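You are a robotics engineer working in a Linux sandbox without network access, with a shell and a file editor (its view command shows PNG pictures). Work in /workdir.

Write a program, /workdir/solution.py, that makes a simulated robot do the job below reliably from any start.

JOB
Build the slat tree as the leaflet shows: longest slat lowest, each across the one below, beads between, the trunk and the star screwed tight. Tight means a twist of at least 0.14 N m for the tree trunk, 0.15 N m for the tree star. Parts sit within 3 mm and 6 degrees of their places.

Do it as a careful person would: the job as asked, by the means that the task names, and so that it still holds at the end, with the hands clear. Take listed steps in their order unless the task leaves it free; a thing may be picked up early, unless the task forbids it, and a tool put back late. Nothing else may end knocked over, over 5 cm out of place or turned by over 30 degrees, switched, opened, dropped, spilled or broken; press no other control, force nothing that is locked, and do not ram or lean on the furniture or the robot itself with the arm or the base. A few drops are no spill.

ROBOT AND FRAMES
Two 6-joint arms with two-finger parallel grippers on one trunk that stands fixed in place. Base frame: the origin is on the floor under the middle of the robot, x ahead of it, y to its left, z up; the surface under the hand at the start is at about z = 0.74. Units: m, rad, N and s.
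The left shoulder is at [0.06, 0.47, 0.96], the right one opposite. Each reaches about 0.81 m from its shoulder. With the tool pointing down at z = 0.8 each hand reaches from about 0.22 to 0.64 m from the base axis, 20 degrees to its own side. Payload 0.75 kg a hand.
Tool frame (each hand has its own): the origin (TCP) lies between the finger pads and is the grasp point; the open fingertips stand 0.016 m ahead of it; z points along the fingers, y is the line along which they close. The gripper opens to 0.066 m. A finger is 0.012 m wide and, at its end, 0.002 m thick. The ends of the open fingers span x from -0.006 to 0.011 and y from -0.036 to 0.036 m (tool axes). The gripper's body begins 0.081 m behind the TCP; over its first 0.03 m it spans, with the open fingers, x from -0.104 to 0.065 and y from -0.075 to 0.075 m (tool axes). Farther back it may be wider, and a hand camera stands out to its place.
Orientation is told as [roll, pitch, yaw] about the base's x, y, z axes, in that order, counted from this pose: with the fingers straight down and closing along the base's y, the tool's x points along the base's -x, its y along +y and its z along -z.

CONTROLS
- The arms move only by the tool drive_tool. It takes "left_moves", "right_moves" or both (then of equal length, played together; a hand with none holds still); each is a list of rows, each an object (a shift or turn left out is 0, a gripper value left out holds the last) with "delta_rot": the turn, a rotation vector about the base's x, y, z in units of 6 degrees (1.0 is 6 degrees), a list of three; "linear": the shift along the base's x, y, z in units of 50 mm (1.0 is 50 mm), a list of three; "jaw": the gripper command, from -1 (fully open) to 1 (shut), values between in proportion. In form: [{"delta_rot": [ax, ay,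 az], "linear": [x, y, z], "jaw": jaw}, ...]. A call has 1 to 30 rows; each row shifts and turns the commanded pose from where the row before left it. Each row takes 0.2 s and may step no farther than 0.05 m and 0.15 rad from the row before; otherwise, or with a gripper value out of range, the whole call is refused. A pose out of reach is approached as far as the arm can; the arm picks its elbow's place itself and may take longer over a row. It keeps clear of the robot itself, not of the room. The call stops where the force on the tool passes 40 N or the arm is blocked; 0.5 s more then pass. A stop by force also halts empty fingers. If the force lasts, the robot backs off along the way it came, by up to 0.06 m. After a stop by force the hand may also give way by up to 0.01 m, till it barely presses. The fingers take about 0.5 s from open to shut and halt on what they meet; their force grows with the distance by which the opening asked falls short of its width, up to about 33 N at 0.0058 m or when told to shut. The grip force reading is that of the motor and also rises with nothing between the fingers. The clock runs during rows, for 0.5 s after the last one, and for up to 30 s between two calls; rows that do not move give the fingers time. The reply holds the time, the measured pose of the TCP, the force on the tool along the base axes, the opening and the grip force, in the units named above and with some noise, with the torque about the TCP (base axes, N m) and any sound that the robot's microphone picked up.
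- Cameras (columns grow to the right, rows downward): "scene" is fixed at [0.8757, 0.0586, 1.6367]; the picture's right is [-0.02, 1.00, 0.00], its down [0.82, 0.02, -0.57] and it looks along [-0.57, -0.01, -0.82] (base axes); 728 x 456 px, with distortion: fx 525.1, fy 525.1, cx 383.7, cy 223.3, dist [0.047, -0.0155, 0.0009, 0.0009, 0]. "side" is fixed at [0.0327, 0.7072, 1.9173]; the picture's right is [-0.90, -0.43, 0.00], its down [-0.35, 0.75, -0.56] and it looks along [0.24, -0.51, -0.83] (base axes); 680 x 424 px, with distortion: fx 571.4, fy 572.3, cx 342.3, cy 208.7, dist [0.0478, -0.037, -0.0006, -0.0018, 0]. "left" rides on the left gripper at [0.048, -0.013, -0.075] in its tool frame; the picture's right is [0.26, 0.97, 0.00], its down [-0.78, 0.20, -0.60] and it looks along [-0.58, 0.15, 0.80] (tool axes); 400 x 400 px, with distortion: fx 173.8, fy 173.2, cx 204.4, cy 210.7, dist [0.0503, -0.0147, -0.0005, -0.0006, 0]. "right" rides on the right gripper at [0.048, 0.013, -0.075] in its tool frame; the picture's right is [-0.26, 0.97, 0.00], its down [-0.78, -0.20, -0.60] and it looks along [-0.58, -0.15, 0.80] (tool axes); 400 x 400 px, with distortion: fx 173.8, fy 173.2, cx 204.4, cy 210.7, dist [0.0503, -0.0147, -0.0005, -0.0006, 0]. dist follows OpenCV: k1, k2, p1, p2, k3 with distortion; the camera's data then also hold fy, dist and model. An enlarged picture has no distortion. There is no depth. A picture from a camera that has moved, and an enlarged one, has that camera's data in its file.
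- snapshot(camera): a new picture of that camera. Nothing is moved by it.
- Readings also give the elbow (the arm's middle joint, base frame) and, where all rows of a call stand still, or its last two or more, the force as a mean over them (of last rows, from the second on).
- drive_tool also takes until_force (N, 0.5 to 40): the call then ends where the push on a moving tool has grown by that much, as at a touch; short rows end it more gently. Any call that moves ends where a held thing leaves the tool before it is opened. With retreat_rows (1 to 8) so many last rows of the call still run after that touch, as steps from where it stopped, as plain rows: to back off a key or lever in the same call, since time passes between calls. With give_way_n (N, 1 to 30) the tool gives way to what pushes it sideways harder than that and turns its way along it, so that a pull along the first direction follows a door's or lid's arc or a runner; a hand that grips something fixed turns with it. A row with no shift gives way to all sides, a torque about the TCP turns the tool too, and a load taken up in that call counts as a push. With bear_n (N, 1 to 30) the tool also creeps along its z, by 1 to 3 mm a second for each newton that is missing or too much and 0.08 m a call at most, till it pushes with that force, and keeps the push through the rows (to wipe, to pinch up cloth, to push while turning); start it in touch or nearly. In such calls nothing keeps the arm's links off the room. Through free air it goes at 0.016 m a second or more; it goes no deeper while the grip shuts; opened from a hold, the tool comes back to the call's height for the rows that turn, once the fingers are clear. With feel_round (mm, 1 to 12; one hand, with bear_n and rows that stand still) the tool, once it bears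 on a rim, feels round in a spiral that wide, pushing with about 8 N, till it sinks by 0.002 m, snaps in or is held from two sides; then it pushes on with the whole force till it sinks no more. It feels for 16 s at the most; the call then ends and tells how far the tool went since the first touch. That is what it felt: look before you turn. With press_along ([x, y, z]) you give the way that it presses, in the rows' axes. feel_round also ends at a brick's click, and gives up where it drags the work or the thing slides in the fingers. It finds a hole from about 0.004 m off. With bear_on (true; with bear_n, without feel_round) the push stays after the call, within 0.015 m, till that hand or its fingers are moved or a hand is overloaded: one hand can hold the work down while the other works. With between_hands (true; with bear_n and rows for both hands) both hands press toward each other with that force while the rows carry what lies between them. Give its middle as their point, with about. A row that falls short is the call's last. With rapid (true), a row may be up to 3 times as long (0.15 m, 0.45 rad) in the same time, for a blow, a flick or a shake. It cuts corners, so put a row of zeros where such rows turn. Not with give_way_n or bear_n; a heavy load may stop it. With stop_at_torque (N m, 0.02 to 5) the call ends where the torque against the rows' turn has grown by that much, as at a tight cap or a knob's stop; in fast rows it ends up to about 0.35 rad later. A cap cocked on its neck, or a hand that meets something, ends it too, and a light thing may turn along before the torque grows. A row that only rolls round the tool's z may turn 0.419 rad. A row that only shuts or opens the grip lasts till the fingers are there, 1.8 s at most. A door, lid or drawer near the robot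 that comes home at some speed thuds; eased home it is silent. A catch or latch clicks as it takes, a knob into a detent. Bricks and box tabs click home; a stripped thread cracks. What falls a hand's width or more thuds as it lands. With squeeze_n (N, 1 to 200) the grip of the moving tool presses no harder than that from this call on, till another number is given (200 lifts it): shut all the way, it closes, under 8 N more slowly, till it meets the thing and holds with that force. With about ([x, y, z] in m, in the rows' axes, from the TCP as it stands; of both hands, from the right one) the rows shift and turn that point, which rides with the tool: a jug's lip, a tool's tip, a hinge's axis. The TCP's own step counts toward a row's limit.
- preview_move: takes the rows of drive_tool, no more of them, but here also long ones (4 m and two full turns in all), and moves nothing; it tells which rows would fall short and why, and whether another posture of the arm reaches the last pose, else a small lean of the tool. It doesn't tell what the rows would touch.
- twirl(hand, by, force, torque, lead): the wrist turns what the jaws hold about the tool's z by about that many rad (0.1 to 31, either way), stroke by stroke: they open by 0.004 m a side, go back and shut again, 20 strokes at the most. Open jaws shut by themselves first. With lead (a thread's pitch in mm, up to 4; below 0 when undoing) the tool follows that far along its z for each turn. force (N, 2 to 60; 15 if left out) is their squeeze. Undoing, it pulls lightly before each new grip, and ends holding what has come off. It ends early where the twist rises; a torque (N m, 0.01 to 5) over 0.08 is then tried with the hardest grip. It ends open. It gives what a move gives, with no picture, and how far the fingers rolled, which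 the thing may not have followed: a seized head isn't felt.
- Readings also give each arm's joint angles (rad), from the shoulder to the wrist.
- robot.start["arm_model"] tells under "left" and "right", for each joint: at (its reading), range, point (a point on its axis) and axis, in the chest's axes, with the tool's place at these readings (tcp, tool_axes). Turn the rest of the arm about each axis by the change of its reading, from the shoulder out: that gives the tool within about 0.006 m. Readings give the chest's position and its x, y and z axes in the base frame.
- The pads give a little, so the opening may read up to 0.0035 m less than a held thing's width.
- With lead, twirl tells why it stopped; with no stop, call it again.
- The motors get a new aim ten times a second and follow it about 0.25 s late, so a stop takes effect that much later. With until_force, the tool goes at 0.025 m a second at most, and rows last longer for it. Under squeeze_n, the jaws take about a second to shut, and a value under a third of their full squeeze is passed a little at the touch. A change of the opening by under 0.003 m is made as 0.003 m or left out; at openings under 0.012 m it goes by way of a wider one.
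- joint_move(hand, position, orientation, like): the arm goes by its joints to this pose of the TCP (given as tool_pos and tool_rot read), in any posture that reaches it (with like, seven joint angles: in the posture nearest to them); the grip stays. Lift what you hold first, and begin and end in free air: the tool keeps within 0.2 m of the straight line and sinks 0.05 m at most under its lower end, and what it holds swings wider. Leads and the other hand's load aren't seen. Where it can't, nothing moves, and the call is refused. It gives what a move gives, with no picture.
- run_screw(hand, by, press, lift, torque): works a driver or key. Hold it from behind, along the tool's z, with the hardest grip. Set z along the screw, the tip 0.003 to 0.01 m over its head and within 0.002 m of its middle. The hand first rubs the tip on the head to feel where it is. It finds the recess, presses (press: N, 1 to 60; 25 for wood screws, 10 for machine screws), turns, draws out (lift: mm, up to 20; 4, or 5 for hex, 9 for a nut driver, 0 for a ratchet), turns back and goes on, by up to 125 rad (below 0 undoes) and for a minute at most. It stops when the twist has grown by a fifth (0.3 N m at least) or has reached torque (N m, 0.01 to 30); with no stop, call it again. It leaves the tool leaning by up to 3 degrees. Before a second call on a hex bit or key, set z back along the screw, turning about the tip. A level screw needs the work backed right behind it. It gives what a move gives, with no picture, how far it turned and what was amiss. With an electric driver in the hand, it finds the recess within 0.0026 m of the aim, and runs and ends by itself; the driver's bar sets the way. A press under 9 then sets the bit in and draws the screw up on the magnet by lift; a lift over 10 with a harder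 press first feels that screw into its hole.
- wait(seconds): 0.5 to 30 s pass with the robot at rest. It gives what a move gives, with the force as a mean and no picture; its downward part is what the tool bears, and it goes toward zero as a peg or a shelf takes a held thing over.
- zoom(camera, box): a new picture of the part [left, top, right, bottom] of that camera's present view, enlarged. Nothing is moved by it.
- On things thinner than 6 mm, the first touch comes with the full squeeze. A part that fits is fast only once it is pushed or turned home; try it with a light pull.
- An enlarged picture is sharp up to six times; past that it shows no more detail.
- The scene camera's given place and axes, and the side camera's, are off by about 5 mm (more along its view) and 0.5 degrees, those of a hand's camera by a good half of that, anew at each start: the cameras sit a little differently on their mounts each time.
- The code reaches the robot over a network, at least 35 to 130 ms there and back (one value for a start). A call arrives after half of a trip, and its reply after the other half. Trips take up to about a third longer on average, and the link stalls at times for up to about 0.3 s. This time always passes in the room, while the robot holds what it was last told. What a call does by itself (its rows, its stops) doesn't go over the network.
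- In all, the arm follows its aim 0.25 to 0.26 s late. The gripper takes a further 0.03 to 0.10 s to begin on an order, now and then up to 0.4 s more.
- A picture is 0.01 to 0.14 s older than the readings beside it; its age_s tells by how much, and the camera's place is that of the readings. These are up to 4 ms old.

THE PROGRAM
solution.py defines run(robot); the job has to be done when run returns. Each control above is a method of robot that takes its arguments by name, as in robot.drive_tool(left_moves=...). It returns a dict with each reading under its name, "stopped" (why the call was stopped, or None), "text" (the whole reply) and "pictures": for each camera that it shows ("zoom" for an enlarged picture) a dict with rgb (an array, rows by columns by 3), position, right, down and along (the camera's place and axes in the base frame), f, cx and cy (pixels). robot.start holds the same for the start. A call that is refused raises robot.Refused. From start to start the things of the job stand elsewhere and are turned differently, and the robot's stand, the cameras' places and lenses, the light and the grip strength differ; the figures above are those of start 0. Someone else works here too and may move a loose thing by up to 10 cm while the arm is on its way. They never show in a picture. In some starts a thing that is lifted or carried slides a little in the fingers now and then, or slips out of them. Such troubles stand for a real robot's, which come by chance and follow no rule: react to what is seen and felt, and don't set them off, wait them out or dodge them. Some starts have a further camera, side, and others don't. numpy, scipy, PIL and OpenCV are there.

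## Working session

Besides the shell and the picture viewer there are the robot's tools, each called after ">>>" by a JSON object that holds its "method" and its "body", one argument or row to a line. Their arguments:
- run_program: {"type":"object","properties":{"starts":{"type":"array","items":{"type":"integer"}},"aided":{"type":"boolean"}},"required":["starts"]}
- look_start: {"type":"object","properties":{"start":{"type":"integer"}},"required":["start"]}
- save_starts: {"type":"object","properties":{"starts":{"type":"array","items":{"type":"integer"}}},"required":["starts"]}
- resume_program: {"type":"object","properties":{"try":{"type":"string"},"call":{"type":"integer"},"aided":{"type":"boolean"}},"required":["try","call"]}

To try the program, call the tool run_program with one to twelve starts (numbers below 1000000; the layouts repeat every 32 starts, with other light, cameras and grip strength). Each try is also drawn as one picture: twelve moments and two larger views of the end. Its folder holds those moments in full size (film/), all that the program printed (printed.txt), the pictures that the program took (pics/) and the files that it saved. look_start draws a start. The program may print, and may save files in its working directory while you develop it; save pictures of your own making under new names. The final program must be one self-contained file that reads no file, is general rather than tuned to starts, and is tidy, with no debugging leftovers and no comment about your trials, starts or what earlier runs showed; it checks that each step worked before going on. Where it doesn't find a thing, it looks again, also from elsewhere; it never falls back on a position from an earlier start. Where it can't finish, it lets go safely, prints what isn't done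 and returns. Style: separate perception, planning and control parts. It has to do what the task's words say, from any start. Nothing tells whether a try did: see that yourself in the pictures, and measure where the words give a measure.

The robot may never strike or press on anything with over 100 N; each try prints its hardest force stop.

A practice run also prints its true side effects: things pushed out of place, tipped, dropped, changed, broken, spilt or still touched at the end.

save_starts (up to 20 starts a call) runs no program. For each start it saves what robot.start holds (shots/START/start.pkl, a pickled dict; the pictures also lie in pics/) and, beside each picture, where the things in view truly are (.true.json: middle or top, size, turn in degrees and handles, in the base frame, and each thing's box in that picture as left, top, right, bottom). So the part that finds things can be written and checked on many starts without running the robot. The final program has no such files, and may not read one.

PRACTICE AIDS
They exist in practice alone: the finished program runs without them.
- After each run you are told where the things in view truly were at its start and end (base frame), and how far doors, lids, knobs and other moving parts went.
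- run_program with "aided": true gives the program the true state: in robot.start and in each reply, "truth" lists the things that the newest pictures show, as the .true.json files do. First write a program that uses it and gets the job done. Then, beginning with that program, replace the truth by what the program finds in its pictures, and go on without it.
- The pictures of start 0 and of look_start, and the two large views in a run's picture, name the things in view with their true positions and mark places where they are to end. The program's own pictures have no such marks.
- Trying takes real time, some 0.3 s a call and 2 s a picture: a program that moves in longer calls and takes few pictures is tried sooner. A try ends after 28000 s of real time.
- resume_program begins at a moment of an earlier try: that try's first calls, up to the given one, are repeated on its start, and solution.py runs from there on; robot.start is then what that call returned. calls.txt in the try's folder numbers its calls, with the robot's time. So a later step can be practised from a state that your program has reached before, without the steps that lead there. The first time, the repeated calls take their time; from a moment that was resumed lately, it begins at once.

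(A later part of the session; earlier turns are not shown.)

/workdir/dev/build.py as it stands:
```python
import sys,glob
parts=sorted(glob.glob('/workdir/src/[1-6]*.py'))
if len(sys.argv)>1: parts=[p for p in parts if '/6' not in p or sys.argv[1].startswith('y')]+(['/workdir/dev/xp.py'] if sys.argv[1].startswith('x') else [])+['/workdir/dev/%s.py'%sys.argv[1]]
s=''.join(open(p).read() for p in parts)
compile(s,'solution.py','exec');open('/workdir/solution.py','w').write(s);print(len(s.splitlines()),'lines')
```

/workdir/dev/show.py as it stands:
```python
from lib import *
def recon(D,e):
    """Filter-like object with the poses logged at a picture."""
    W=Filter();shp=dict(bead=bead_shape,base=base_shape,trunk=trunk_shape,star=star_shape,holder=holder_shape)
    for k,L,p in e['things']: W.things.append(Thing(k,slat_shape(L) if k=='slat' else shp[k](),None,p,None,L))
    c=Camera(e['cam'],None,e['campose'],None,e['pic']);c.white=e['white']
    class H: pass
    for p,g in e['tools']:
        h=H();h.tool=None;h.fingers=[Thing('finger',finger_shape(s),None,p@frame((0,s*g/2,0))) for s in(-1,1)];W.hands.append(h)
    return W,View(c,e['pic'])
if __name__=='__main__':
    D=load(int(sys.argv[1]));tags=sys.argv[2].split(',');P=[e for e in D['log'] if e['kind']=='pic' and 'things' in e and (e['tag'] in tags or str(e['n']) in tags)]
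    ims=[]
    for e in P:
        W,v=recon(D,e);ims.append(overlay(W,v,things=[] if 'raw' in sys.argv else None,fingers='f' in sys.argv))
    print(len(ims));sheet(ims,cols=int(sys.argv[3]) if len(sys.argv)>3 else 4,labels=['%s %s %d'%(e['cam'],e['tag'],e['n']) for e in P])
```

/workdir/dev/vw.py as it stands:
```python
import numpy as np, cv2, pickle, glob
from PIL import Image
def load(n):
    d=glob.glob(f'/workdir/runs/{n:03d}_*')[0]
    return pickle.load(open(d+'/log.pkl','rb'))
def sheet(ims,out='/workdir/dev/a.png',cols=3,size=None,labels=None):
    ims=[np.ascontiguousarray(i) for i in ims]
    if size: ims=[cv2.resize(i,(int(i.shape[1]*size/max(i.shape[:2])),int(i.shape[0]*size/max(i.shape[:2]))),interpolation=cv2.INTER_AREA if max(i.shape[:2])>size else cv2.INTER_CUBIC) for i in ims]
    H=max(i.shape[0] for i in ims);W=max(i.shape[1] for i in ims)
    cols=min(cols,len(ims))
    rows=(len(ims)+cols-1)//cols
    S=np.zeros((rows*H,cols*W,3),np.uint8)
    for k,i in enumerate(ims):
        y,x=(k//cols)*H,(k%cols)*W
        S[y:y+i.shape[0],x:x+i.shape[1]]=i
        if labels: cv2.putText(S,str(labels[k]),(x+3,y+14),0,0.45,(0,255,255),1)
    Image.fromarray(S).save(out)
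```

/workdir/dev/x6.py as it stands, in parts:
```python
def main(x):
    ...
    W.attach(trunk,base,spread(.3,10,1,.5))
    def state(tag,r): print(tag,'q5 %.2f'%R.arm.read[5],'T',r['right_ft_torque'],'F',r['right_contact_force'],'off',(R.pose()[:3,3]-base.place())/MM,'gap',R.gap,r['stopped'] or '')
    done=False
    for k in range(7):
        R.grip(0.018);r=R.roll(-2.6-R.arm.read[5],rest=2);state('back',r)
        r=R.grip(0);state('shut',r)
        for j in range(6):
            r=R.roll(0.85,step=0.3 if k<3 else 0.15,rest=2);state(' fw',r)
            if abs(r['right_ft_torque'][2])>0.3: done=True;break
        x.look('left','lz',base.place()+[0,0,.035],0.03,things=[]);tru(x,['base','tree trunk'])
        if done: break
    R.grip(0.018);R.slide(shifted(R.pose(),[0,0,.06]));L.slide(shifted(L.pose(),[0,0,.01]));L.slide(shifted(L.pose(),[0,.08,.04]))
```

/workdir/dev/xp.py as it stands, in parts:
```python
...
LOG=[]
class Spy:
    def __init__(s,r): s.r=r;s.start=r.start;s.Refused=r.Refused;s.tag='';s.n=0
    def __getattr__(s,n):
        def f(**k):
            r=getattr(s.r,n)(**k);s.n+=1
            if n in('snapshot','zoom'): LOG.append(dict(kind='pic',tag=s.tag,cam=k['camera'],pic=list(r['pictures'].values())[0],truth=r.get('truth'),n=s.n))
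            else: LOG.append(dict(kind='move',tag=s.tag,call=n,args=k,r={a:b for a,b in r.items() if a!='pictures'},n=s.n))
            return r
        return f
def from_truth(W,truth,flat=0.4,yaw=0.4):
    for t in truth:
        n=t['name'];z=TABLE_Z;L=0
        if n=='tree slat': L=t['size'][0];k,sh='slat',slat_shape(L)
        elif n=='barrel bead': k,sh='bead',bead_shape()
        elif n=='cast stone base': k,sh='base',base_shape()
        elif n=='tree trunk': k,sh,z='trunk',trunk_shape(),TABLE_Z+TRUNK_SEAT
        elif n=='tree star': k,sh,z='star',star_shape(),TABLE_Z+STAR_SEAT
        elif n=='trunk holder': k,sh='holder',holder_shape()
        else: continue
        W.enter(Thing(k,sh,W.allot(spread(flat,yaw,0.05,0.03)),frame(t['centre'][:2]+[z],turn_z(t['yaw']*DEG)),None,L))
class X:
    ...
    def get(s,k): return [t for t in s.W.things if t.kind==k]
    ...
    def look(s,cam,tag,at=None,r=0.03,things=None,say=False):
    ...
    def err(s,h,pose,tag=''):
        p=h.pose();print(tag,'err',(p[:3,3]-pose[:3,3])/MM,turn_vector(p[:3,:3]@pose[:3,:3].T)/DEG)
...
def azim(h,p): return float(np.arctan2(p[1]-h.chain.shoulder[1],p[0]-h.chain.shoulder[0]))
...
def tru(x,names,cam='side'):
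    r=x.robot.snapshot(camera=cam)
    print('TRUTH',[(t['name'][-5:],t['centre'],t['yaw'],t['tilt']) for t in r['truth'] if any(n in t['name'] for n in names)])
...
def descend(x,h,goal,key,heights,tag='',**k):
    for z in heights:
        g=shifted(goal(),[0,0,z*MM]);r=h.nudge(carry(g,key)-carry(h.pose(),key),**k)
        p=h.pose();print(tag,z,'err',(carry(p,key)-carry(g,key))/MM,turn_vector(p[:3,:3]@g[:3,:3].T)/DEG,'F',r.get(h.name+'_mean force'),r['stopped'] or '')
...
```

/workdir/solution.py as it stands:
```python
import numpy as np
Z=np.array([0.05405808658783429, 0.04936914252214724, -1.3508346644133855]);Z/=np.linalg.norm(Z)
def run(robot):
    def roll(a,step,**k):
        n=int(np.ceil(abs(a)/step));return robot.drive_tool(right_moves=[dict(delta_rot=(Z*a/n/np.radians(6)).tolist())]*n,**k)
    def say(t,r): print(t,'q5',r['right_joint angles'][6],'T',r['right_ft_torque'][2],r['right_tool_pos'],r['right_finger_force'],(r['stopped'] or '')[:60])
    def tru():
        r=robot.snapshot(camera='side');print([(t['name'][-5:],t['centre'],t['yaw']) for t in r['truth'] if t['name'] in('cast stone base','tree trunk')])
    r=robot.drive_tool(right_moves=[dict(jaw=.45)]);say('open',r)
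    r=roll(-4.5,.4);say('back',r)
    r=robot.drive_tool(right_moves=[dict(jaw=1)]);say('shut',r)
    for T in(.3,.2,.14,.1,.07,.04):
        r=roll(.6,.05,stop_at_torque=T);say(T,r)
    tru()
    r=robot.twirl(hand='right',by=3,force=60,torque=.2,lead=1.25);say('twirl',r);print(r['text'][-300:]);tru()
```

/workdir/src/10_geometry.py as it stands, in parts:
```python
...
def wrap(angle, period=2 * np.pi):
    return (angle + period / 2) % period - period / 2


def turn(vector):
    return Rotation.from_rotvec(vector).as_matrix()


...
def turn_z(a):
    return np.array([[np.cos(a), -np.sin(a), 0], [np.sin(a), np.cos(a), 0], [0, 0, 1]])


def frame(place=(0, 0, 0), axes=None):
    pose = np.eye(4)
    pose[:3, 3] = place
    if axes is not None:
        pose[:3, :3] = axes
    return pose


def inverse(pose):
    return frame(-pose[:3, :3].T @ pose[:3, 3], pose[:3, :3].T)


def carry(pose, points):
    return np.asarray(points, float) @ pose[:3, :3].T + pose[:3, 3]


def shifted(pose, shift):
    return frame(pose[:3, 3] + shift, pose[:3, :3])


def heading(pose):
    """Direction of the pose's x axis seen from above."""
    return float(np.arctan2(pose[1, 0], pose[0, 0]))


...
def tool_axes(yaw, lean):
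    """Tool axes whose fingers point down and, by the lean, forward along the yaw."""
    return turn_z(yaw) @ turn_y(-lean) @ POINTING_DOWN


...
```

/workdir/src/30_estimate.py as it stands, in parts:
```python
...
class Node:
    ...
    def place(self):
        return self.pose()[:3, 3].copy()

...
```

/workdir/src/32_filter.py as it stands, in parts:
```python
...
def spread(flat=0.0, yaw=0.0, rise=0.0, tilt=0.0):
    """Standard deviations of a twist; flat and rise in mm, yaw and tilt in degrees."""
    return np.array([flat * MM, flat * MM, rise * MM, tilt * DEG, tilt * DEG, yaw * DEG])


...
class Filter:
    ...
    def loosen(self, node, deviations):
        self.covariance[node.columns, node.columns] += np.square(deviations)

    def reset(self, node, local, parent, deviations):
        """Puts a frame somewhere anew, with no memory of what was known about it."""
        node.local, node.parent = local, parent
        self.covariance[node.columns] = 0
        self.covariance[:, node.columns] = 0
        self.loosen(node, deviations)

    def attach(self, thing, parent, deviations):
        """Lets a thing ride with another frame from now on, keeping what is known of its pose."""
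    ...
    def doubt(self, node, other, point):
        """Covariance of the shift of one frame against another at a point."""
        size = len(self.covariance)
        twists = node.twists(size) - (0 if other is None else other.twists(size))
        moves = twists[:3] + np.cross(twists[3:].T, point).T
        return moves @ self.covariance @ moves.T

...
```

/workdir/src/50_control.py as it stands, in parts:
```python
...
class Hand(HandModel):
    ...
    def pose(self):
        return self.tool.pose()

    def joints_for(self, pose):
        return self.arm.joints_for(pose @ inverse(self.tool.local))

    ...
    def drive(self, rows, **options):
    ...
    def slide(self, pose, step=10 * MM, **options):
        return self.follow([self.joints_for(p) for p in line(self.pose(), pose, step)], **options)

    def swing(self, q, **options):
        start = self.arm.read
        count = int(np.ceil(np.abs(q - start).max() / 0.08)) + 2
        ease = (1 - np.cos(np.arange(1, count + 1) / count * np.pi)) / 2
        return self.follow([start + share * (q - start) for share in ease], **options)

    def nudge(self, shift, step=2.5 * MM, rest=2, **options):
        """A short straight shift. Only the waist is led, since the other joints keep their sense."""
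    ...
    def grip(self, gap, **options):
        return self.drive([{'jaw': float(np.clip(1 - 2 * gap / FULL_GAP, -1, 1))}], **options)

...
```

```bash
cd /workdir; python - <<'E'
s=open('dev/xp.py').read()
a=s.index('class Spy');b=s.index('def from_truth')
s=s[:a]+'''REPLAY=None
class Spy:
    def __init__(s,r):
        s.r=r;s.start=r.start;s.Refused=r.Refused;s.tag='';s.n=0;s.old=[]
        if REPLAY:
            import glob
            D=pickle.load(open(glob.glob('/workdir/runs/%03d_*/log.pkl'%REPLAY[0])[0],'rb'));s.start=D['start'];s.old=D['log'][:REPLAY[1]]
    def __getattr__(s,n):
        def f(**k):
            if s.n<len(s.old):
                e=s.old[s.n];assert (e['kind']=='pic')==(n in('snapshot','zoom')),(s.n,n)
                r=e['r'] if e['kind']=='move' else dict(pictures={'zoom' if n=='zoom' else k['camera']:e['pic']},truth=e['truth'])
                if s.n==len(s.old)-1: print('-- live from here')
            else: r=getattr(s.r,n)(**k)
            s.n+=1
            if n in('snapshot','zoom'): LOG.append(dict(kind='pic',tag=s.tag,cam=k['camera'],pic=list(r['pictures'].values())[0],truth=r.get('truth'),n=s.n))
            else: LOG.append(dict(kind='move',tag=s.tag,call=n,args=k,r={a:b for a,b in r.items() if a!='pictures'},n=s.n))
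            return r
        return f
'''+s[b:]
open('dev/xp.py','w').write(s)
x=open('dev/x6.py').read()
x=x[:x.index("    R.grip(0.018);R.slide(shifted(R.pose(),[0,0,.06]))")]
x='REPLAY=(14,135)\n'+x+'''    print('CALLS',x.robot.n)
    R.grip(0.066);R.slide(shifted(R.pose(),[0,0,.06]))
    W.attach(base,None,spread(3));W.reset(trunk,frame((0,0,BASE_HEIGHT)),base,spread(.1,1,.2,.2))
    x.look('left','near',say=True);x.look('left','lz',base.place()+[0,0,.045],0.03,say=True)
    a=azim(R,base.place());c=lambda:base.place()+[0,0,BASE_HEIGHT+0.018]
    goal=lambda y,back=0:frame(c(),tool_axes(a+y*DEG,56*DEG))@frame((0,0,-back))
    R.swing(R.joints_for(shifted(goal(55,0.1),[0,0,.1])),rest=2);print('q',R.arm.read,R.joints_for(goal(55)),R.joints_for(goal(20)))
    R.slide(goal(55,.05),rest=2);x.look('right','side',say=True);x.look('right','sidez',c(),.04,say=True)
    R.slide(goal(55,.02),rest=2);x.look('right','side',say=True);x.err(R,goal(55,.02))
    R.slide(goal(55),step=5*MM,rest=2);x.err(R,goal(55));x.look('right','side',say=True)
    r=R.grip(0);print('gap',R.gap,r['right_finger_force']);x.err(R,goal(55));tru(x,['base','tree trunk'])
    for k in range(8):
        r=R.drive([dict(delta_rot=[0,0,-.25])]*3+[STILL]*2);x.err(R,goal(55-4.5*(k+1)));print(r['right_ft_torque'],r['right_mean force'],r['left_ft_torque'],r['stopped'] or '',r.get('sound'));tru(x,['base','tree trunk'])
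    x.look('right','side');x.look('left','near')
    R.grip(0.05);R.slide(goal(19,.06));print('CALLS',x.robot.n)
'''
open('dev/x7.py','w').write(x.replace("def state(tag,r): print","def state(tag,r): str").replace("str(tag,'q5","(tag,'q5"))
E
python dev/build.py x7
```

```text
1055 lines
```

>>> {"method": "resume_program", "body": {
  "try": "014_start19",
  "call": 135,
  "aided": true
}}

```text
start 19: the program ran to its end; ended at 277 s after 35 calls; force stops 0; side effects: wj tree base is still touched; picture: runs/016_start19/film.png
truly, at the start (base frame, m): cast stone base middle [0.357, -0.018, 0.758], turned -49.0 degrees; tree slat middle [0.366, 0.179, 0.745], turned -94.0 degrees; barrel bead middle [0.221, -0.077, 0.747], turned -161.0 degrees; tree slat middle [0.549, 0.13, 0.745], turned -88.0 degrees; barrel bead middle [0.288, -0.121, 0.747], turned 62.0 degrees; tree slat middle [0.255, 0.235, 0.745], turned -97.0 degrees; barrel bead middle [0.322, -0.233, 0.747], turned 144.0 degrees; tree slat middle [0.48, 0.17, 0.745], turned -93.0 degrees; barrel bead middle [0.433, -0.152, 0.747], turned -178.0 degrees; tree slat middle [0.314, 0.193, 0.745], turned -97.0 degrees; barrel bead middle [0.392, -0.242, 0.747], turned -155.0 degrees; tree slat middle [0.43, 0.188, 0.745], turned -89.0 degrees; tree trunk middle [0.54, -0.215, 0.838], turned 161.0 degrees; tree star middle [0.514, -0.291, 0.781], turned -109.0 degrees; trunk holder middle [0.527, -0.253, 0.748], turned -109.0 degrees; ring quarter middle [0.276, -0.435, 0.749], turned -92.0 degrees
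truly, at the end (base frame, m): cast stone base middle [0.365, -0.019, 0.758], turned -54.0 degrees; tree slat middle [0.366, 0.179, 0.745], turned -94.0 degrees; barrel bead middle [0.221, -0.077, 0.747], turned -161.0 degrees; tree slat middle [0.549, 0.13, 0.745], turned -88.0 degrees; barrel bead middle [0.288, -0.121, 0.747], turned 62.0 degrees; tree slat middle [0.255, 0.235, 0.745], turned -97.0 degrees; barrel bead middle [0.322, -0.233, 0.747], turned 144.0 degrees; tree slat middle [0.48, 0.17, 0.745], turned -93.0 degrees; barrel bead middle [0.433, -0.152, 0.747], turned -178.0 degrees; tree slat middle [0.314, 0.193, 0.745], turned -97.0 degrees; barrel bead middle [0.392, -0.242, 0.747], turned -155.0 degrees; tree slat middle [0.43, 0.188, 0.745], turned -89.0 degrees; tree trunk middle [0.365, -0.019, 0.858], turned -35.0 degrees; tree star middle [0.514, -0.291, 0.781], turned -108.0 degrees; trunk holder middle [0.527, -0.253, 0.748], turned -108.0 degrees; leaflet middle [0.721, -0.015, 0.873], turned -96.0 degrees
0.361, -0.02, 0.858], -6.0, 0)]
-- live from here
TRUTH [(' base', [0.361, -0.021, 0.758], -54.0, 0), ('trunk', [0.361, -0.02, 0.858], -10.0, 0)]
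CALLS 135
le near jump 0.3mm 0.05deg ba9 sl9 be9 be8 be9 tr8 st7
le lz jump 0.2mm 0.06deg ba9 tr7 st9 ho8
q [ 0.52 -0.9   1.44  1.07  1.16 -1.95] [ 0.7  -0.53  1.37  1.32  0.93 -2.22] [ 0.84 -0.68  1.73  2.27  0.54 -2.66]
ri side jump 2.0mm 0.50deg ba8 sl6 sl9 sl7 sl8 tr8
ri sidez jump 0.6mm 0.13deg ba9 sl4 sl8 tr8
ri side jump 0.3mm 0.09deg ba9 sl5 sl9 sl8 sl7 sl8 tr7
 err [0.44 0.6  0.02] [ 0.15 -0.22 -0.13]
 err [ 2.12 -2.32 -1.06] [-0.27 -0.1  -0.05]
ri side jump 0.4mm 0.06deg ba9 sl5 sl9 sl9 sl7 sl9 tr7
gap 0.0295 29.3
 err [ 0.02 -1.45 -1.25] [ 0.06 -1.    1.13]
TRUTH [(' base', [0.362, -0.02, 0.758], -54.0, 0), ('trunk', [0.362, -0.02, 0.858], -13.0, 0)]
 err [ 0.26 -1.84 -1.5 ] [ 0.19 -0.8   1.38]
[-0.05, 0.21, 0.86] [0.18, -8.52, 8.55] [-0.55, 0.19, -0.32]  None
TRUTH [(' base', [0.362, -0.02, 0.758], -54.0, 0), ('trunk', [0.362, -0.02, 0.858], -17.0, 0)]
 err [ 0.27 -2.02 -1.56] [-0.05 -0.7   1.75]
[-0.08, 0.18, 0.93] [-2.03, -12.91, 10.75] [-0.53, 0.11, -0.4]  None
TRUTH [(' base', [0.362, -0.02, 0.758], -54.0, 0), ('trunk', [0.363, -0.02, 0.858], -21.0, 0)]
 err [ 0.21 -2.29 -1.62] [-0.26 -0.59  1.83]
[-0.04, 0.29, 1.01] [-3.44, -14.48, 11.94] [-0.37, 0.31, -0.41]  None
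TRUTH [(' base', [0.363, -0.02, 0.758], -54.0, 0), ('trunk', [0.363, -0.02, 0.858], -25.0, 0)]
 err [ 5.6  -4.29 -1.52] [-0.23 -0.39  0.23]
[0.01, 0.16, 0.54] [-3.72, -15.2, 11.57] [-0.42, 0.01, -0.28]  None
TRUTH [(' base', [0.365, -0.019, 0.758], -54.0, 0), ('trunk', [0.365, -0.019, 0.858], -35.0, 0)]
 err [ 5.47 -2.97 -1.47] [-0.63 -0.24  0.08]
[-0.2, 0.02, 0.32] [-5.22, -15.37, 10.87] [-0.31, 0.07, -0.16]  None
TRUTH [(' base', [0.365, -0.019, 0.758], -54.0, 0), ('trunk', [0.365, -0.019, 0.858], -35.0, 0)]
 err [ 5.76 -2.12 -1.47] [-0.49 -0.18  0.27]
[0.1, 0.04, 0.32] [-4.54, -12.94, 9.82] [-0.37, 0.1, -0.15]  None
TRUTH [(' base', [0.365, -0.019, 0.758], -54.0, 0), ('trunk', [0.365, -0.019, 0.858], -35.0, 0)]
 err [ 5.71 -1.1  -1.45] [-0.37 -0.38 -0.41]
[0.07, 0.1, 0.45] [-3.59, -12.16, 8.64] [-0.34, 0.09, -0.18]  None
TRUTH [(' base', [0.365, -0.019, 0.758], -54.0, 0), ('trunk', [0.365, -0.019, 0.858], -35.0, 0)]
 err [ 5.81 -0.37 -1.57] [-0.44 -0.66 -0.16]
[0.15, 0.13, 0.49] [-5.42, -14.35, 10.58] [-0.29, 0.13, -0.2]  None
TRUTH [(' base', [0.365, -0.019, 0.758], -54.0, 0), ('trunk', [0.365, -0.019, 0.858], -35.0, 0)]
CALLS 170
```

```bash
cd /workdir/dev; cat > q.py <<'E'
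from lib import *
D=load(16)
for e in D['log']:
    if e['n']>144 and e['kind']=='move': print(e['n'],e['r']['right_finger_gap'],e['r']['right_finger_force'],e['r']['left_tool_pos'],[k for k in e['r'] if not k.startswith(('left','right','chest'))])
E
python q.py; python show.py 16 141,144,146,166,167,168 3 f
```

```text
145 0.0659 0.0 [0.3531, 0.0057, 0.7836] ['stopped', 'text', 'clock', 'truth']
147 0.0659 0.0 [0.3541, 0.0063, 0.7837] ['stopped', 'text', 'clock', 'truth']
149 0.0295 29.3 [0.3661, 0.0143, 0.7835] ['stopped', 'text', 'clock', 'truth']
151 0.0302 28.9 [0.3664, 0.0152, 0.7835] ['stopped', 'text', 'clock', 'truth']
153 0.0306 29.0 [0.3667, 0.0164, 0.7838] ['stopped', 'text', 'clock', 'truth']
155 0.031 28.6 [0.3672, 0.0171, 0.7838] ['stopped', 'text', 'clock', 'truth']
157 0.0248 28.7 [0.3705, 0.0219, 0.7835] ['stopped', 'text', 'clock', 'truth']
159 0.0245 28.7 [0.3726, 0.0237, 0.7835] ['stopped', 'text', 'clock', 'truth']
161 0.0238 29.4 [0.3745, 0.0251, 0.7835] ['stopped', 'text', 'clock', 'truth']
163 0.0234 29.4 [0.3766, 0.0265, 0.7838] ['stopped', 'text', 'clock', 'truth']
165 0.0234 29.1 [0.378, 0.0278, 0.7838] ['stopped', 'text', 'clock', 'truth']
169 0.0508 1.3 [0.3757, 0.0259, 0.7837] ['stopped', 'text', 'clock', 'truth']
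170 0.0504 0.0 [0.3516, 0.0091, 0.7835] ['stopped', 'text', 'clock', 'truth']
4
```

View /workdir/dev/a.png

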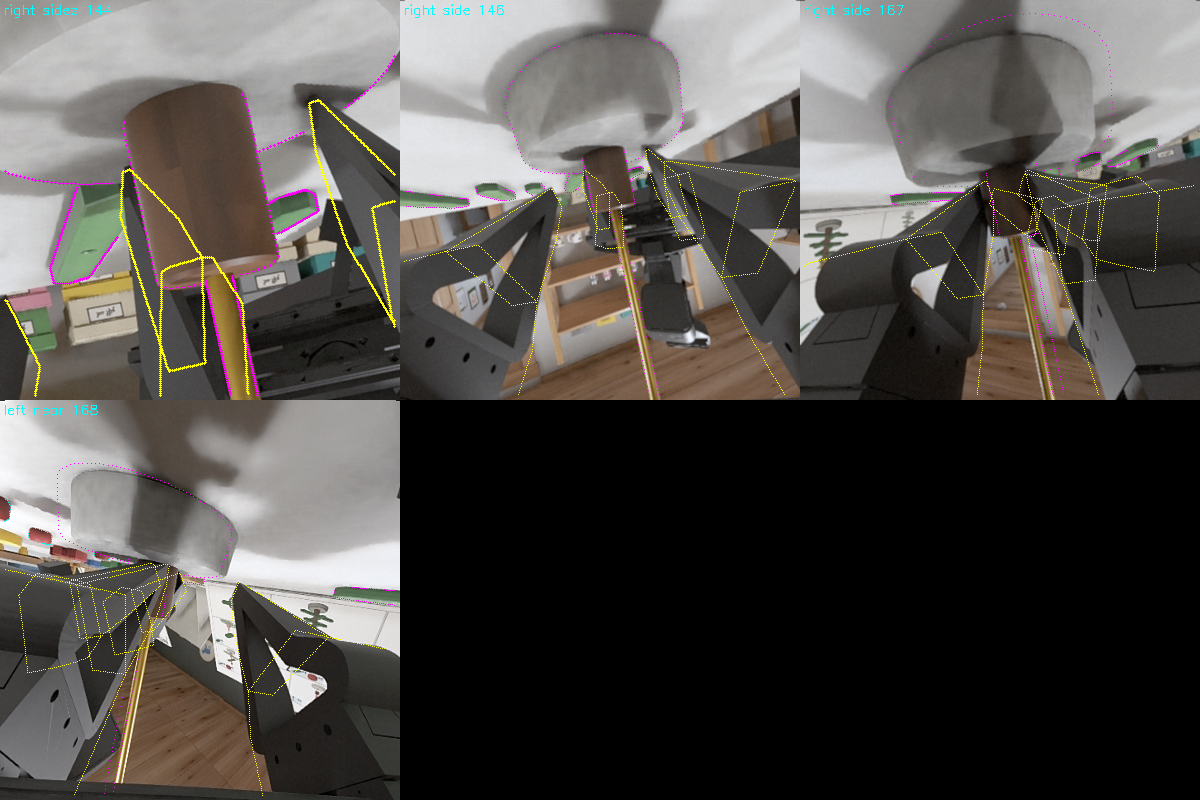

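```bash
cd /workdir; python - <<'E'
x=open('dev/x7.py').read()
x=x[:x.index("    print('CALLS',x.robot.n)")]
x+='''    R.grip(0.04);R.slide(shifted(R.pose(),[0,0,.06]))
    W.attach(base,None,spread(3));W.reset(trunk,frame((0,0,BASE_HEIGHT)),base,spread(.1,1,.2,.2))
    x.look('left','near');x.look('left','lz',base.place()+[0,0,.045],0.03)
    L.slide(shifted(L.pose(),[0,0,.025]));L.slide(L.pose()@frame((0,0,-.04)))
    hold2(x,-20)
    a=azim(R,base.place());c=lambda:base.place()+[0,0,BASE_HEIGHT+0.02]
    goal=lambda y,back=0:frame(c(),tool_axes(a+y*DEG,56*DEG))@frame((0,0,-back))
    R.swing(R.joints_for(shifted(goal(55,0.1),[0,0,.1])),rest=2)
    R.slide(goal(55,.05),rest=2);x.look('right','side');x.look('right','sidez',c(),.04)
    R.slide(goal(55,.02),rest=2);x.look('right','side');x.err(R,goal(55,.02))
    R.slide(goal(55),step=5*MM,rest=2);x.err(R,goal(55));x.look('right','side')
    r=R.grip(0);print('gap',R.gap,r['right_finger_force'],r['right_ft_torque']);x.err(R,goal(55));tru(x,['base','tree trunk'])
    for k in range(8):
        r=R.drive([dict(delta_rot=[0,0,-.25])]*3+[STILL]*2);print(R.gap,r['right_ft_torque'],r['right_mean force'],r['left_ft_torque'],r['stopped'] or '',r.get('sound'));tru(x,['base','tree trunk'])
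    x.W.loosen(base,spread(2));x.look('right','side');x.look('left','near')
    R.grip(0.045);R.slide(goal(19,.08));R.slide(shifted(R.pose(),[0,0,.12]))
    L.slide(shifted(L.pose(),[0,0,.025]));L.slide(L.pose()@frame((0,0,-.06)));L.slide(shifted(L.pose(),[0,0,.1]))
    print('CALLS',x.robot.n)
    slats=sorted(x.get('slat'),key=lambda t:-t.length);beads=x.get('bead');al=azim(L,base.place())
    watch(x,R);fetch(x,L,slats[0],-90*DEG,20*DEG);thread(x,L,R,slats[0],al+45*DEG,0.075);print('CALLS',x.robot.n)
    watch(x,L);fetch(x,R,beads[1],azim(R,beads[1].place()),0);thread(x,R,L,beads[1],a,0.07);print('CALLS',x.robot.n)
    watch(x,R)
'''
open('dev/x8.py','w').write(x)
open('dev/xp.py','a').write('''
def hold2(x,off,back=0.038):
    L=x.L;base=x.get('base')[0];b=base.place();a=azim(L,b)+off*DEG;A=tool_axes(a,56*DEG);fw=np.array([np.cos(a),np.sin(a),0])
    goal=lambda: frame(base.place()+[0,0,BASE_HEIGHT]-back*fw-A@[0.008,0,FINGERTIP],A)
    L.grip(0.024)
    L.swing(L.joints_for(shifted(goal(),[0,0,0.04]-0.03*fw)),rest=2);x.look('left','near');x.look('left','stud',base.place()+[0,0,.03],.03)
    L.slide(shifted(goal(),[0,0,0.015]));descend(x,L,goal,np.zeros(3),[7,2],'hold')
    for k in range(6):
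        r=L.nudge(np.array([0,0,-4*MM])-1.2*MM*fw);e=(L.pose()[:3,3]-goal()[:3,3])/MM;print('press fw %.1f z %.1f'%(e@fw,e[2]),r['left_mean force'])
    x.W.loosen(base,spread(1));x.W.loosen(L.tool,spread(1,.3,1,.3));x.look('left','near');x.look('left','stud',base.place()+[0,0,.03],.03)
def tip(x): return carry(x.get('trunk')[0].pose(),[0,0,TRUNK_HEIGHT])
def watch(x,h):
    t=tip(x);a=azim(h,t)+(25 if h is x.R else -25)*DEG;h.grip(.066)
    h.swing(h.joints_for(frame(t-0.17*np.array([np.cos(a),np.sin(a),0])+[0,0,-0.0],tool_axes(a,15*DEG))),rest=2);x.look(h.name,'watch')
def fetch(x,h,t,yaw,lean):
    if t.kind=='slat': yaw=yaw+wrap(heading(t.pose())-yaw,np.pi)
    A=tool_axes(yaw,lean);goal=lambda:frame(t.place()+[0,0,0.002]-A@[0.007,0,FINGERTIP]*[0,0,1]-(0.010*A[:,2])*[1,1,0],A)
    h.grip(0.042);h.swing(h.joints_for(shifted(goal(),[0,0,max(.05,h.pose()[2,3]-.78)])));h.slide(shifted(goal(),[0,0,.045]),rest=2);x.W.loosen(t,spread(2,2));x.look(h.name,'pre',say=True)
    h.slide(shifted(goal(),[0,0,.02]),step=5*MM,rest=2);x.look(h.name,'pre')
    descend(x,h,goal,np.zeros(3),[10,4,0],'pick');r=h.grip(0);print('gap',h.gap)
    x.W.attach(t,h.tool,spread(1.5,3,1,2));h.slide(shifted(h.pose(),[0,0,.06]),rest=2)
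    x.look(h.name,'held',say=True);x.look(h.name,'heldz',t.place(),.02,say=True);print('in hand',t.local[:3,3]/MM,t.local[:3,2]/DEG)
    h.slide(shifted(h.pose(),[0,0,1.0-h.pose()[2,3]]),step=.03)
def thread(x,h,o,t,yaw,depth,off=np.zeros(3)):
    B=lambda:turn(np.cross(t.pose()[:3,2],UP))@t.pose()[:3,:3]
    def goal():
        A=B()@t.local[:3,:3].T;d=wrap(yaw-np.arctan2(-A[1,0],-A[0,0]))
        return frame(tip(x)+off,turn_z(d)@B())@inverse(t.local)
    h.swing(h.joints_for(shifted(goal(),[0,0,.04])),rest=2);x.look(h.name,'over',say=True);x.look(o.name,'wz',tip(x)+[0,0,.02],.06,say=True)
    h.slide(shifted(goal(),[0,0,.02]),step=5*MM,rest=2)
    for z in (13,8):
        descend(x,h,goal,t.local[:3,3],[z],'thr');x.look(h.name,'over',say=True);x.look(o.name,'wz',tip(x),.04,say=True)
        print(' doubt',np.sqrt(np.diag(x.W.doubt(t,x.get('trunk')[0],tip(x))))/MM,'off',(t.place()-tip(x))/MM)
    descend(x,h,goal,t.local[:3,3],[4],'thr')
    for k in range(6):
        r=h.nudge(np.array([0,0,-3*MM]));print('down',(t.place()-tip(x))/MM,r[h.name+'_mean force'])
    x.look(h.name,'on',say=True);x.look(o.name,'wz',tip(x),.04,say=True)
    if (t.place()-tip(x))[2]<-6*MM:
        descend(x,h,goal,t.local[:3,3],list(np.arange(-25,-depth/MM-1,-15)),'deep');tru(x,['base','tree trunk'])
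    x.look(h.name,'deep');print('yaw before',heading(t.pose())/DEG)
    h.grip(0.04);x.W.attach(t,None,spread(1,3,1,1));x.look(h.name,'fell',things=[])
    r=x.robot.snapshot(camera='side');print([(q['name'][-4:],q['centre'],q['yaw'],q['tilt']) for q in r['truth'] if q['centre'][2]>.757 and q['name'][-4:] in('slat','bead','base','runk')])
    z=COLLAR_HEIGHT+sum((SLAT_HEIGHT if q.kind=='slat' else BEAD_HEIGHT) for q in x.W.things if q.parent is x.get('trunk')[0])
    tr=x.get('trunk')[0];x.W.reset(t,frame((0,0,z),turn_z(heading(t.pose())-heading(tr.pose()))),tr,spread(.4,4,1,.5));x.W.loosen(x.get('base')[0],spread(1))
    h.slide(shifted(h.pose(),[0,0,1.01-h.pose()[2,3]]),step=.01,rest=2);x.look(h.name,'after',say=True);print('on tree',t.local[:3,3]/MM,heading(t.pose())/DEG)
''')
E
python dev/build.py x8
```

```text
1107 lines
```

>>> {"method": "resume_program", "body": {
  "try": "014_start19",
  "call": 135,
  "aided": true
}}

```text
start 19: the program ran to its end; ended at 448 s after 149 calls; force stops 1, the hardest at 51 N; side effects: none; picture: runs/017_start19/film.png
truly, at the start (base frame, m): cast stone base middle [0.357, -0.018, 0.758], turned -49.0 degrees; tree slat middle [0.366, 0.179, 0.745], turned -94.0 degrees; barrel bead middle [0.221, -0.077, 0.747], turned -161.0 degrees; tree slat middle [0.549, 0.13, 0.745], turned -88.0 degrees; barrel bead middle [0.288, -0.121, 0.747], turned 62.0 degrees; tree slat middle [0.255, 0.235, 0.745], turned -97.0 degrees; barrel bead middle [0.322, -0.233, 0.747], turned 144.0 degrees; tree slat middle [0.48, 0.17, 0.745], turned -93.0 degrees; barrel bead middle [0.433, -0.152, 0.747], turned -178.0 degrees; tree slat middle [0.314, 0.193, 0.745], turned -97.0 degrees; barrel bead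 middle [0.392, -0.242, 0.747], turned -155.0 degrees; tree slat middle [0.43, 0.188, 0.745], turned -89.0 degrees; tree trunk middle [0.54, -0.215, 0.838], turned 161.0 degrees; tree star middle [0.514, -0.291, 0.781], turned -109.0 degrees; trunk holder middle [0.527, -0.253, 0.748], turned -109.0 degrees; ring quarter middle [0.276, -0.435, 0.749], turned -92.0 degrees
truly, at the end (base frame, m): cast stone base middle [0.362, -0.021, 0.758], turned -54.0 degrees; tree slat middle [0.311, 0.217, 0.745], turned -95.0 degrees; barrel bead middle [0.221, -0.077, 0.747], turned -161.0 degrees; tree slat middle [0.549, 0.13, 0.745], turned -88.0 degrees; barrel bead middle [0.362, -0.021, 0.807], turned 60.0 degrees; tree slat middle [0.254, 0.236, 0.745], turned -98.0 degrees; barrel bead middle [0.322, -0.233, 0.747], turned 144.0 degrees; tree slat middle [0.48, 0.17, 0.745], turned -93.0 degrees; barrel bead middle [0.433, -0.152, 0.747], turned -178.0 degrees; tree slat middle [0.275, 0.192, 0.745], turned -101.0 degrees; barrel bead middle [0.392, -0.242, 0.747], turned -155.0 degrees; tree slat middle [0.43, 0.188, 0.745], turned -89.0 degrees; tree trunk middle [0.362, -0.021, 0.858], turned -24.0 degrees; tree star middle [0.514, -0.291, 0.781], turned -108.0 degrees; trunk holder middle [0.527, -0.253, 0.748], turned -108.0 degrees; ring quarter middle [0.381, -0.435, 0.749], turned -88.0 degrees
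sl9 be9 sl9 be9 be9 sl9 tr6 st8 ho9
ri wz jump 0.1mm 0.05deg sl0 tr8
yaw before -13.014989723055114
[('base', [0.362, -0.021, 0.758], -54.0, 0), ('runk', [0.362, -0.021, 0.858], -24.0, 0)]
le after jump 0.3mm 0.06deg ba9 sl0 sl9 sl9 be9 be9 sl9 tr9 st9 ho9
on tree [ 0.  0. 34.] -12.965302736148663
CALLS 234
ri pre jump 1.8mm 0.22deg ba9 sl0 be9 sl7 be9 be9 sl5 be9 sl7 tr9 ho7
pick 10 err [-0.98 -1.71 -1.18] [-0.32  0.3   0.16] F [-2.61, -3.07, 2.72] 
pick 4 err [-0.   -1.41  0.09] [-0.46  0.38  0.16] F [-3.81, -5.05, 3.18] 
pick 0 err [1.05 0.07 0.26] [-0.42  0.35  0.15] F [-2.85, -4.89, 2.99] 
gap 0.0198
ri held jump 0.3mm 0.11deg ba9 sl0 be9 sl7 be9 be9 sl4 be8 be9 tr9 ho9
ri heldz jump 0.0mm 0.00deg be8
in hand [ 0.9  -0.34 18.25] [  1.46  -2.21 -57.23]
ri over jump 0.3mm 0.23deg ba9 sl0 sl7 be9 sl6 sl9 be9 sl0 be9 tr5 ho9
le wz jump 0.3mm 0.11deg be4 tr9 st8 ho9
thr 13 err [ 0.76 -0.08  0.58] [-0.57  0.22 -0.28] F [7.78, 12.41, 2.41] 
ri over jump 0.2mm 0.04deg ba9 sl0 sl7 be9 sl5 sl9 be9 sl0 be9 tr7 ho9
le wz jump 0.1mm 0.02deg be4 tr9 st9 ho9
 doubt [0.52 0.41 0.67] off [ 0.69 -0.14 13.56]
thr 8 err [ 0.01 -0.11 -0.98] [-0.56  0.39 -0.3 ] F [7.61, 11.8, 0.94] 
ri over jump 0.2mm 0.05deg ba9 sl0 sl7 be9 sl6 sl9 be9 sl0 be9 tr6 ho9
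le wz jump 0.0mm 0.02deg be4 tr9 st9 ho9
 doubt [0.44 0.35 0.61] off [-0.47 -0.17  7.22]
thr 4 err [0.79 0.7  2.88] [-0.27  0.41 -0.3 ] F [8.27, 12.46, 2.46] 
down [0.34 0.37 2.09] [7.11, 10.6, 1.06]
down [ 0.26  0.44 -2.13] [9.84, 15.43, 2.42]
down [ 0.17  0.26 -4.03] [10.67, 15.79, 2.86]
down [-0.55 -0.12 -8.73] [11.24, 16.69, 2.46]
down [ -0.03   0.42 -10.65] [9.64, 14.49, 2.24]
down [ -0.22   0.43 -12.35] [10.19, 14.72, 2.49]
ri on jump 0.1mm 0.03deg ba9 sl0 sl6 be9 sl6 sl9 be9 sl0 be9 tr7 ho9
le wz jump 0.1mm 0.02deg be5 tr9 st9 ho9
deep -25.0 err [ 0.3  -0.07 -0.81] [-0.55  0.44 -0.24] F [9.51, 15.24, 1.6] 
deep -40.0 err [ 0.47 -0.24  0.04] [-0.49  0.33 -0.17] F [8.58, 14.37, 1.16] 
deep -55.0 err [ 0.04 -0.58  1.9 ] [-0.31  0.21 -0.38] F [8.29, 12.06, 0.91] 
deep -70.0 err [ 0.27 -0.31  4.54] [-0.03 -0.06 -0.48] F [6.04, 8.65, 1.39] 
TRUTH [(' base', [0.362, -0.021, 0.758], -54.0, 0), ('trunk', [0.362, -0.021, 0.858], -24.0, 0)]
yaw before 60.86867991974466
[('base', [0.362, -0.021, 0.758], -54.0, 0), ('bead', [0.362, -0.021, 0.807], 60.0, 0), ('runk', [0.362, -0.021, 0.858], -24.0, 0)]
ri after jump 0.4mm 0.09deg ba9 sl0 sl9 be9 sl6 sl9 be9 sl0 be9 tr6 st6 ho9
on tree [ 0.07 -0.55 43.92] 60.49903335795383
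CALLS 281
```

```bash
cd /workdir; sed -n '/live from/,$p' runs/017*/printed.txt | cut -c1-200
```

```text
-- live from here
TRUTH [(' base', [0.361, -0.021, 0.758], -54.0, 0), ('trunk', [0.361, -0.02, 0.858], -10.0, 0)]
hold 7 err [-0.46 -0.41 -0.42] [ 0.26 -0.39 -0.26] F [-4.06, 4.17, 4.62] 
hold 2 err [-0.34 -0.01  0.71] [ 0.23 -0.31 -0.36] F [-4.08, 4.2, 4.45] 
press fw 0.4 z 1.1 [-3.04, 3.49, 5.96]
press fw 1.4 z 1.0 [-3.45, 3.58, 8.62]
press fw 1.8 z 1.0 [-3.39, 2.76, 10.52]
press fw 3.1 z 0.9 [-2.66, 2.91, 13.42]
press fw 3.8 z 0.5 [-2.66, 2.39, 15.8]
press fw 4.8 z 0.5 [-2.84, 2.72, 18.28]
 err [-0.69  2.12  0.74] [ 0.45 -0.07  0.14]
 err [ 1.21 -0.79  0.11] [-0.38  0.06 -0.23]
gap 0.0234 29.4 [0.05, 0.09, -0.03]
 err [ 1.14 -0.31 -0.12] [-0.39 -0.04 -0.14]
TRUTH [(' base', [0.362, -0.021, 0.758], -54.0, 0), ('trunk', [0.362, -0.021, 0.858], -11.0, 0)]
0.023 [0.04, 0.08, 0.27] [2.62, -1.71, 4.6] [-0.13, 0.11, 0.06]  None
TRUTH [(' base', [0.362, -0.021, 0.758], -54.0, 0), ('trunk', [0.362, -0.021, 0.858], -12.0, 0)]
0.023 [0.02, 0.1, 0.29] [1.28, -2.85, 4.57] [-0.12, 0.17, 0.03]  None
TRUTH [(' base', [0.362, -0.021, 0.758], -54.0, 0), ('trunk', [0.362, -0.021, 0.858], -14.0, 0)]
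0.023 [0.03, 0.09, 0.27] [0.31, -3.58, 4.3] [-0.12, 0.14, 0.0]  None
TRUTH [(' base', [0.362, -0.021, 0.758], -54.0, 0), ('trunk', [0.362, -0.021, 0.858], -15.0, 0)]
0.023 [0.05, -0.01, 0.31] [1.04, -2.2, 3.6] [-0.13, 0.13, 0.02]  None
TRUTH [(' base', [0.362, -0.021, 0.758], -54.0, 0), ('trunk', [0.362, -0.021, 0.858], -17.0, 0)]
0.0223 [0.09, -0.02, 0.09] [0.99, -0.47, 1.7] [-0.14, 0.14, 0.03]  None
TRUTH [(' base', [0.362, -0.021, 0.758], -54.0, 0), ('trunk', [0.362, -0.021, 0.858], -17.0, 0)]
0.022 [0.12, -0.01, 0.29] [1.98, 0.07, 0.61] [-0.1, 0.14, 0.02]  None
TRUTH [(' base', [0.362, -0.021, 0.758], -54.0, 0), ('trunk', [0.362, -0.021, 0.858], -17.0, 0)]
0.022 [0.25, 0.04, 0.35] [2.78, 2.17, -0.2] [-0.09, 0.14, 0.07]  None
TRUTH [(' base', [0.362, -0.021, 0.758], -54.0, 0), ('trunk', [0.362, -0.021, 0.858], -20.0, 0)]
0.022 [0.24, 0.07, 0.39] [1.72, 0.83, 0.11] [-0.15, 0.19, 0.07]  None
TRUTH [(' base', [0.362, -0.021, 0.758], -55.0, 0), ('trunk', [0.362, -0.021, 0.858], -24.0, 0)]
CALLS 192
le pre jump 1.3mm 0.14deg ba9 sl0 sl9 be9 sl2 be9 sl9 be9 sl0 be9 sl9 tr9 st6 ho9
pick 10 err [ 1.4  -3.66  2.29] [-0.21 -0.53 -0.34] F [-1.94, 2.05, 3.4] 
pick 4 err [ 3.09 -2.35  2.62] [-0.56 -0.96 -0.6 ] F [1.89, -1.12, 3.16] 
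pick 0 err [-0.56  0.36  0.05] [-0.64 -0.93 -0.53] F [1.96, -1.52, 2.94] 
gap 0.0
le held jump 0.4mm 0.04deg sl0 sl9 sl4 sl9 sl0 sl9
le heldz jump 0.0mm 0.00deg sl0
in hand [ 2.93  0.59 18.99] [-20.14   0.97 -53.63]
le over jump 1.0mm 0.20deg ba9 sl0 sl9 be9 sl9 be9 sl0 be9 sl9 st8 ho9
ri wz jump 0.5mm 0.09deg sl0 sl9 tr9
thr 13 err [-1.53 -0.68 -0.34] [0.24 0.07 0.29] F [8.14, -16.83, 2.96] 
le over jump 0.6mm 0.12deg ba9 sl0 sl9 be9 sl9 be9 sl0 be9 sl9 tr6 st8 ho9
ri wz jump 0.0mm 0.02deg sl0 tr9
 doubt [2.59 2.61 1.1 ] off [-1.77 -0.77 12.21]
thr 8 err [0.38 0.26 1.  ] [ 0.2  -0.06  0.28] F [7.86, -16.4, 3.38] 
le over jump 0.3mm 0.07deg ba9 sl0 sl9 be9 sl9 be9 be9 sl9 tr6 st8 ho9
ri wz jump 0.0mm 0.01deg sl0 tr9
 doubt [2.57 2.58 1.09] off [0.09 0.21 8.64]
thr 4 err [-0.34  0.79 -0.75] [ 0.32 -0.06 -0.19] F [7.88, -16.66, 2.5] 
down [-0.24  0.98  1.26] [7.71, -16.03, 2.64]
down [0.48 0.35 1.53] [6.0, -12.65, 2.29]
down [ 0.38  0.43 -1.87] [6.75, -14.54, 3.43]
down [ 0.53  0.34 -1.95] [5.9, -13.45, 5.79]
down [ 0.49  0.38 -1.95] [6.5, -13.79, 6.28]
down [ 0.74 -0.01 -1.93] [4.61, -11.38, 7.91]
le on jump 0.2mm 0.07deg ba9 sl0 sl9 be9 sl9 be9 be9 sl9 tr6 st8 ho9
ri wz jump 0.1mm 0.05deg sl0 tr8
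yaw before -13.014989723055114
[('base', [0.362, -0.021, 0.758], -54.0, 0), ('runk', [0.362, -0.021, 0.858], -24.0, 0)]
le after jump 0.3mm 0.06deg ba9 sl0 sl9 sl9 be9 be9 sl9 tr9 st9 ho9
on tree [ 0.  0. 34.] -12.965302736148663
CALLS 234
ri pre jump 1.8mm 0.22deg ba9 sl0 be9 sl7 be9 be9 sl5 be9 sl7 tr9 ho7
pick 10 err [-0.98 -1.71 -1.18] [-0.32  0.3   0.16] F [-2.61, -3.07, 2.72] 
pick 4 err [-0.   -1.41  0.09] [-0.46  0.38  0.16] F [-3.81, -5.05, 3.18] 
pick 0 err [1.05 0.07 0.26] [-0.42  0.35  0.15] F [-2.85, -4.89, 2.99] 
gap 0.0198
ri held jump 0.3mm 0.11deg ba9 sl0 be9 sl7 be9 be9 sl4 be8 be9 tr9 ho9
ri heldz jump 0.0mm 0.00deg be8
in hand [ 0.9  -0.34 18.25] [  1.46  -2.21 -57.23]
ri over jump 0.3mm 0.23deg ba9 sl0 sl7 be9 sl6 sl9 be9 sl0 be9 tr5 ho9
le wz jump 0.3mm 0.11deg be4 tr9 st8 ho9
thr 13 err [ 0.76 -0.08  0.58] [-0.57  0.22 -0.28] F [7.78, 12.41, 2.41] 
ri over jump 0.2mm 0.04deg ba9 sl0 sl7 be9 sl5 sl9 be9 sl0 be9 tr7 ho9
le wz jump 0.1mm 0.02deg be4 tr9 st9 ho9
 doubt [0.52 0.41 0.67] off [ 0.69 -0.14 13.56]
thr 8 err [ 0.01 -0.11 -0.98] [-0.56  0.39 -0.3 ] F [7.61, 11.8, 0.94] 
ri over jump 0.2mm 0.05deg ba9 sl0 sl7 be9 sl6 sl9 be9 sl0 be9 tr6 ho9
le wz jump 0.0mm 0.02deg be4 tr9 st9 ho9
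 doubt [0.44 0.35 0.61] off [-0.47 -0.17  7.22]
thr 4 err [0.79 0.7  2.88] [-0.27  0.41 -0.3 ] F [8.27, 12.46, 2.46] 
down [0.34 0.37 2.09] [7.11, 10.6, 1.06]
down [ 0.26  0.44 -2.13] [9.84, 15.43, 2.42]
down [ 0.17  0.26 -4.03] [10.67, 15.79, 2.86]
down [-0.55 -0.12 -8.73] [11.24, 16.69, 2.46]
down [ -0.03   0.42 -10.65] [9.64, 14.49, 2.24]
down [ -0.22   0.43 -12.35] [10.19, 14.72, 2.49]
ri on jump 0.1mm 0.03deg ba9 sl0 sl6 be9 sl6 sl9 be9 sl0 be9 tr7 ho9
le wz jump 0.1mm 0.02deg be5 tr9 st9 ho9
deep -25.0 err [ 0.3  -0.07 -0.81] [-0.55  0.44 -0.24] F [9.51, 15.24, 1.6] 
deep -40.0 err [ 0.47 -0.24  0.04] [-0.49  0.33 -0.17] F [8.58, 14.37, 1.16] 
deep -55.0 err [ 0.04 -0.58  1.9 ] [-0.31  0.21 -0.38] F [8.29, 12.06, 0.91] 
deep -70.0 err [ 0.27 -0.31  4.54] [-0.03 -0.06 -0.48] F [6.04, 8.65, 1.39] 
TRUTH [(' base', [0.362, -0.021, 0.758], -54.0, 0), ('trunk', [0.362, -0.021, 0.858], -24.0, 0)]
yaw before 60.86867991974466
[('base', [0.362, -0.021, 0.758], -54.0, 0), ('bead', [0.362, -0.021, 0.807], 60.0, 0), ('runk', [0.362, -0.021, 0.858], -24.0, 0)]
ri after jump 0.4mm 0.09deg ba9 sl0 sl9 be9 sl6 sl9 be9 sl0 be9 tr6 st6 ho9
on tree [ 0.07 -0.55 43.92] 60.49903335795383
CALLS 281
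```

```bash
cd /workdir/dev; cat > q.py <<'E'
from lib import *
D=load(17);last=None
for e in D['log']:
    if e['kind']=='move' and e['r']['stopped']: print(e['n'],e['r']['stopped'],list(e['args']),e['r']['left_tool_pos'],e['r']['right_tool_pos'])
    T=e.get('truth') or (e.get('r') or {}).get('truth') or []
    s=[(t['size'][0],t['centre'][:2]) for t in T if t['name']=='tree slat' and t['size'][0] in(.19,.09)]
    if len(s)==2 and s!=last: print(e['n'],s);last=s
    if 135<e['n']<146 and e['kind']=='move': print(e['n'],list(e['args']),len(list(e['args'].values())[0]),e['r']['left_tool_pos'],e['r']['left_joint angles'])
E
python q.py; python show.py 17 wz,held,heldz,over 5
```

```text
1 [(0.19, [0.366, 0.179]), (0.09, [0.314, 0.193])]
136 ['right_moves'] 1 [0.3531, 0.0057, 0.7836] [1.047, 0.702, 0.0, 1.96, -2.937, 0.564, 3.093]
137 ['right_moves'] 8 [0.3531, 0.0057, 0.7836] [1.047, 0.702, 0.0, 1.96, -2.937, 0.564, 3.093]
140 ['left_moves'] 4 [0.3439, 0.0174, 0.785] [1.045, 0.651, 0.0, 2.002, -2.941, 0.492, 3.063]
141 ['left_moves'] 6 [0.3265, 0.047, 0.8056] [1.045, 0.532, 0.0, 2.15, -2.95, 0.513, 3.072]
142 ['left_moves'] 1 [0.3272, 0.0472, 0.8068] [1.047, 0.531, 0.0, 2.152, -2.937, 0.513, 3.06]
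143 [(0.19, [0.35, 0.203]), (0.09, [0.314, 0.193])]
143 ['left_moves'] 30 [0.3662, 0.1989, 0.7689] [0.948, 0.49, 0.0, 2.105, -1.089, 0.534, 1.03]
144 stopped in row 8 (left hand): the force on the tool passed its limit at 51 N (the readings are from after the stop); the commanded pose is now the measured one ['left_moves'] [0.3375, 0.2056, 0.7649] [0.36, -0.0164, 0.984]
144 [(0.19, [0.311, 0.217]), (0.09, [0.275, 0.192])]
144 ['left_moves'] 30 [0.3375, 0.2056, 0.7649] [0.866, 0.456, 0.0, 2.065, -0.394, 0.548, 0.239]
22
```

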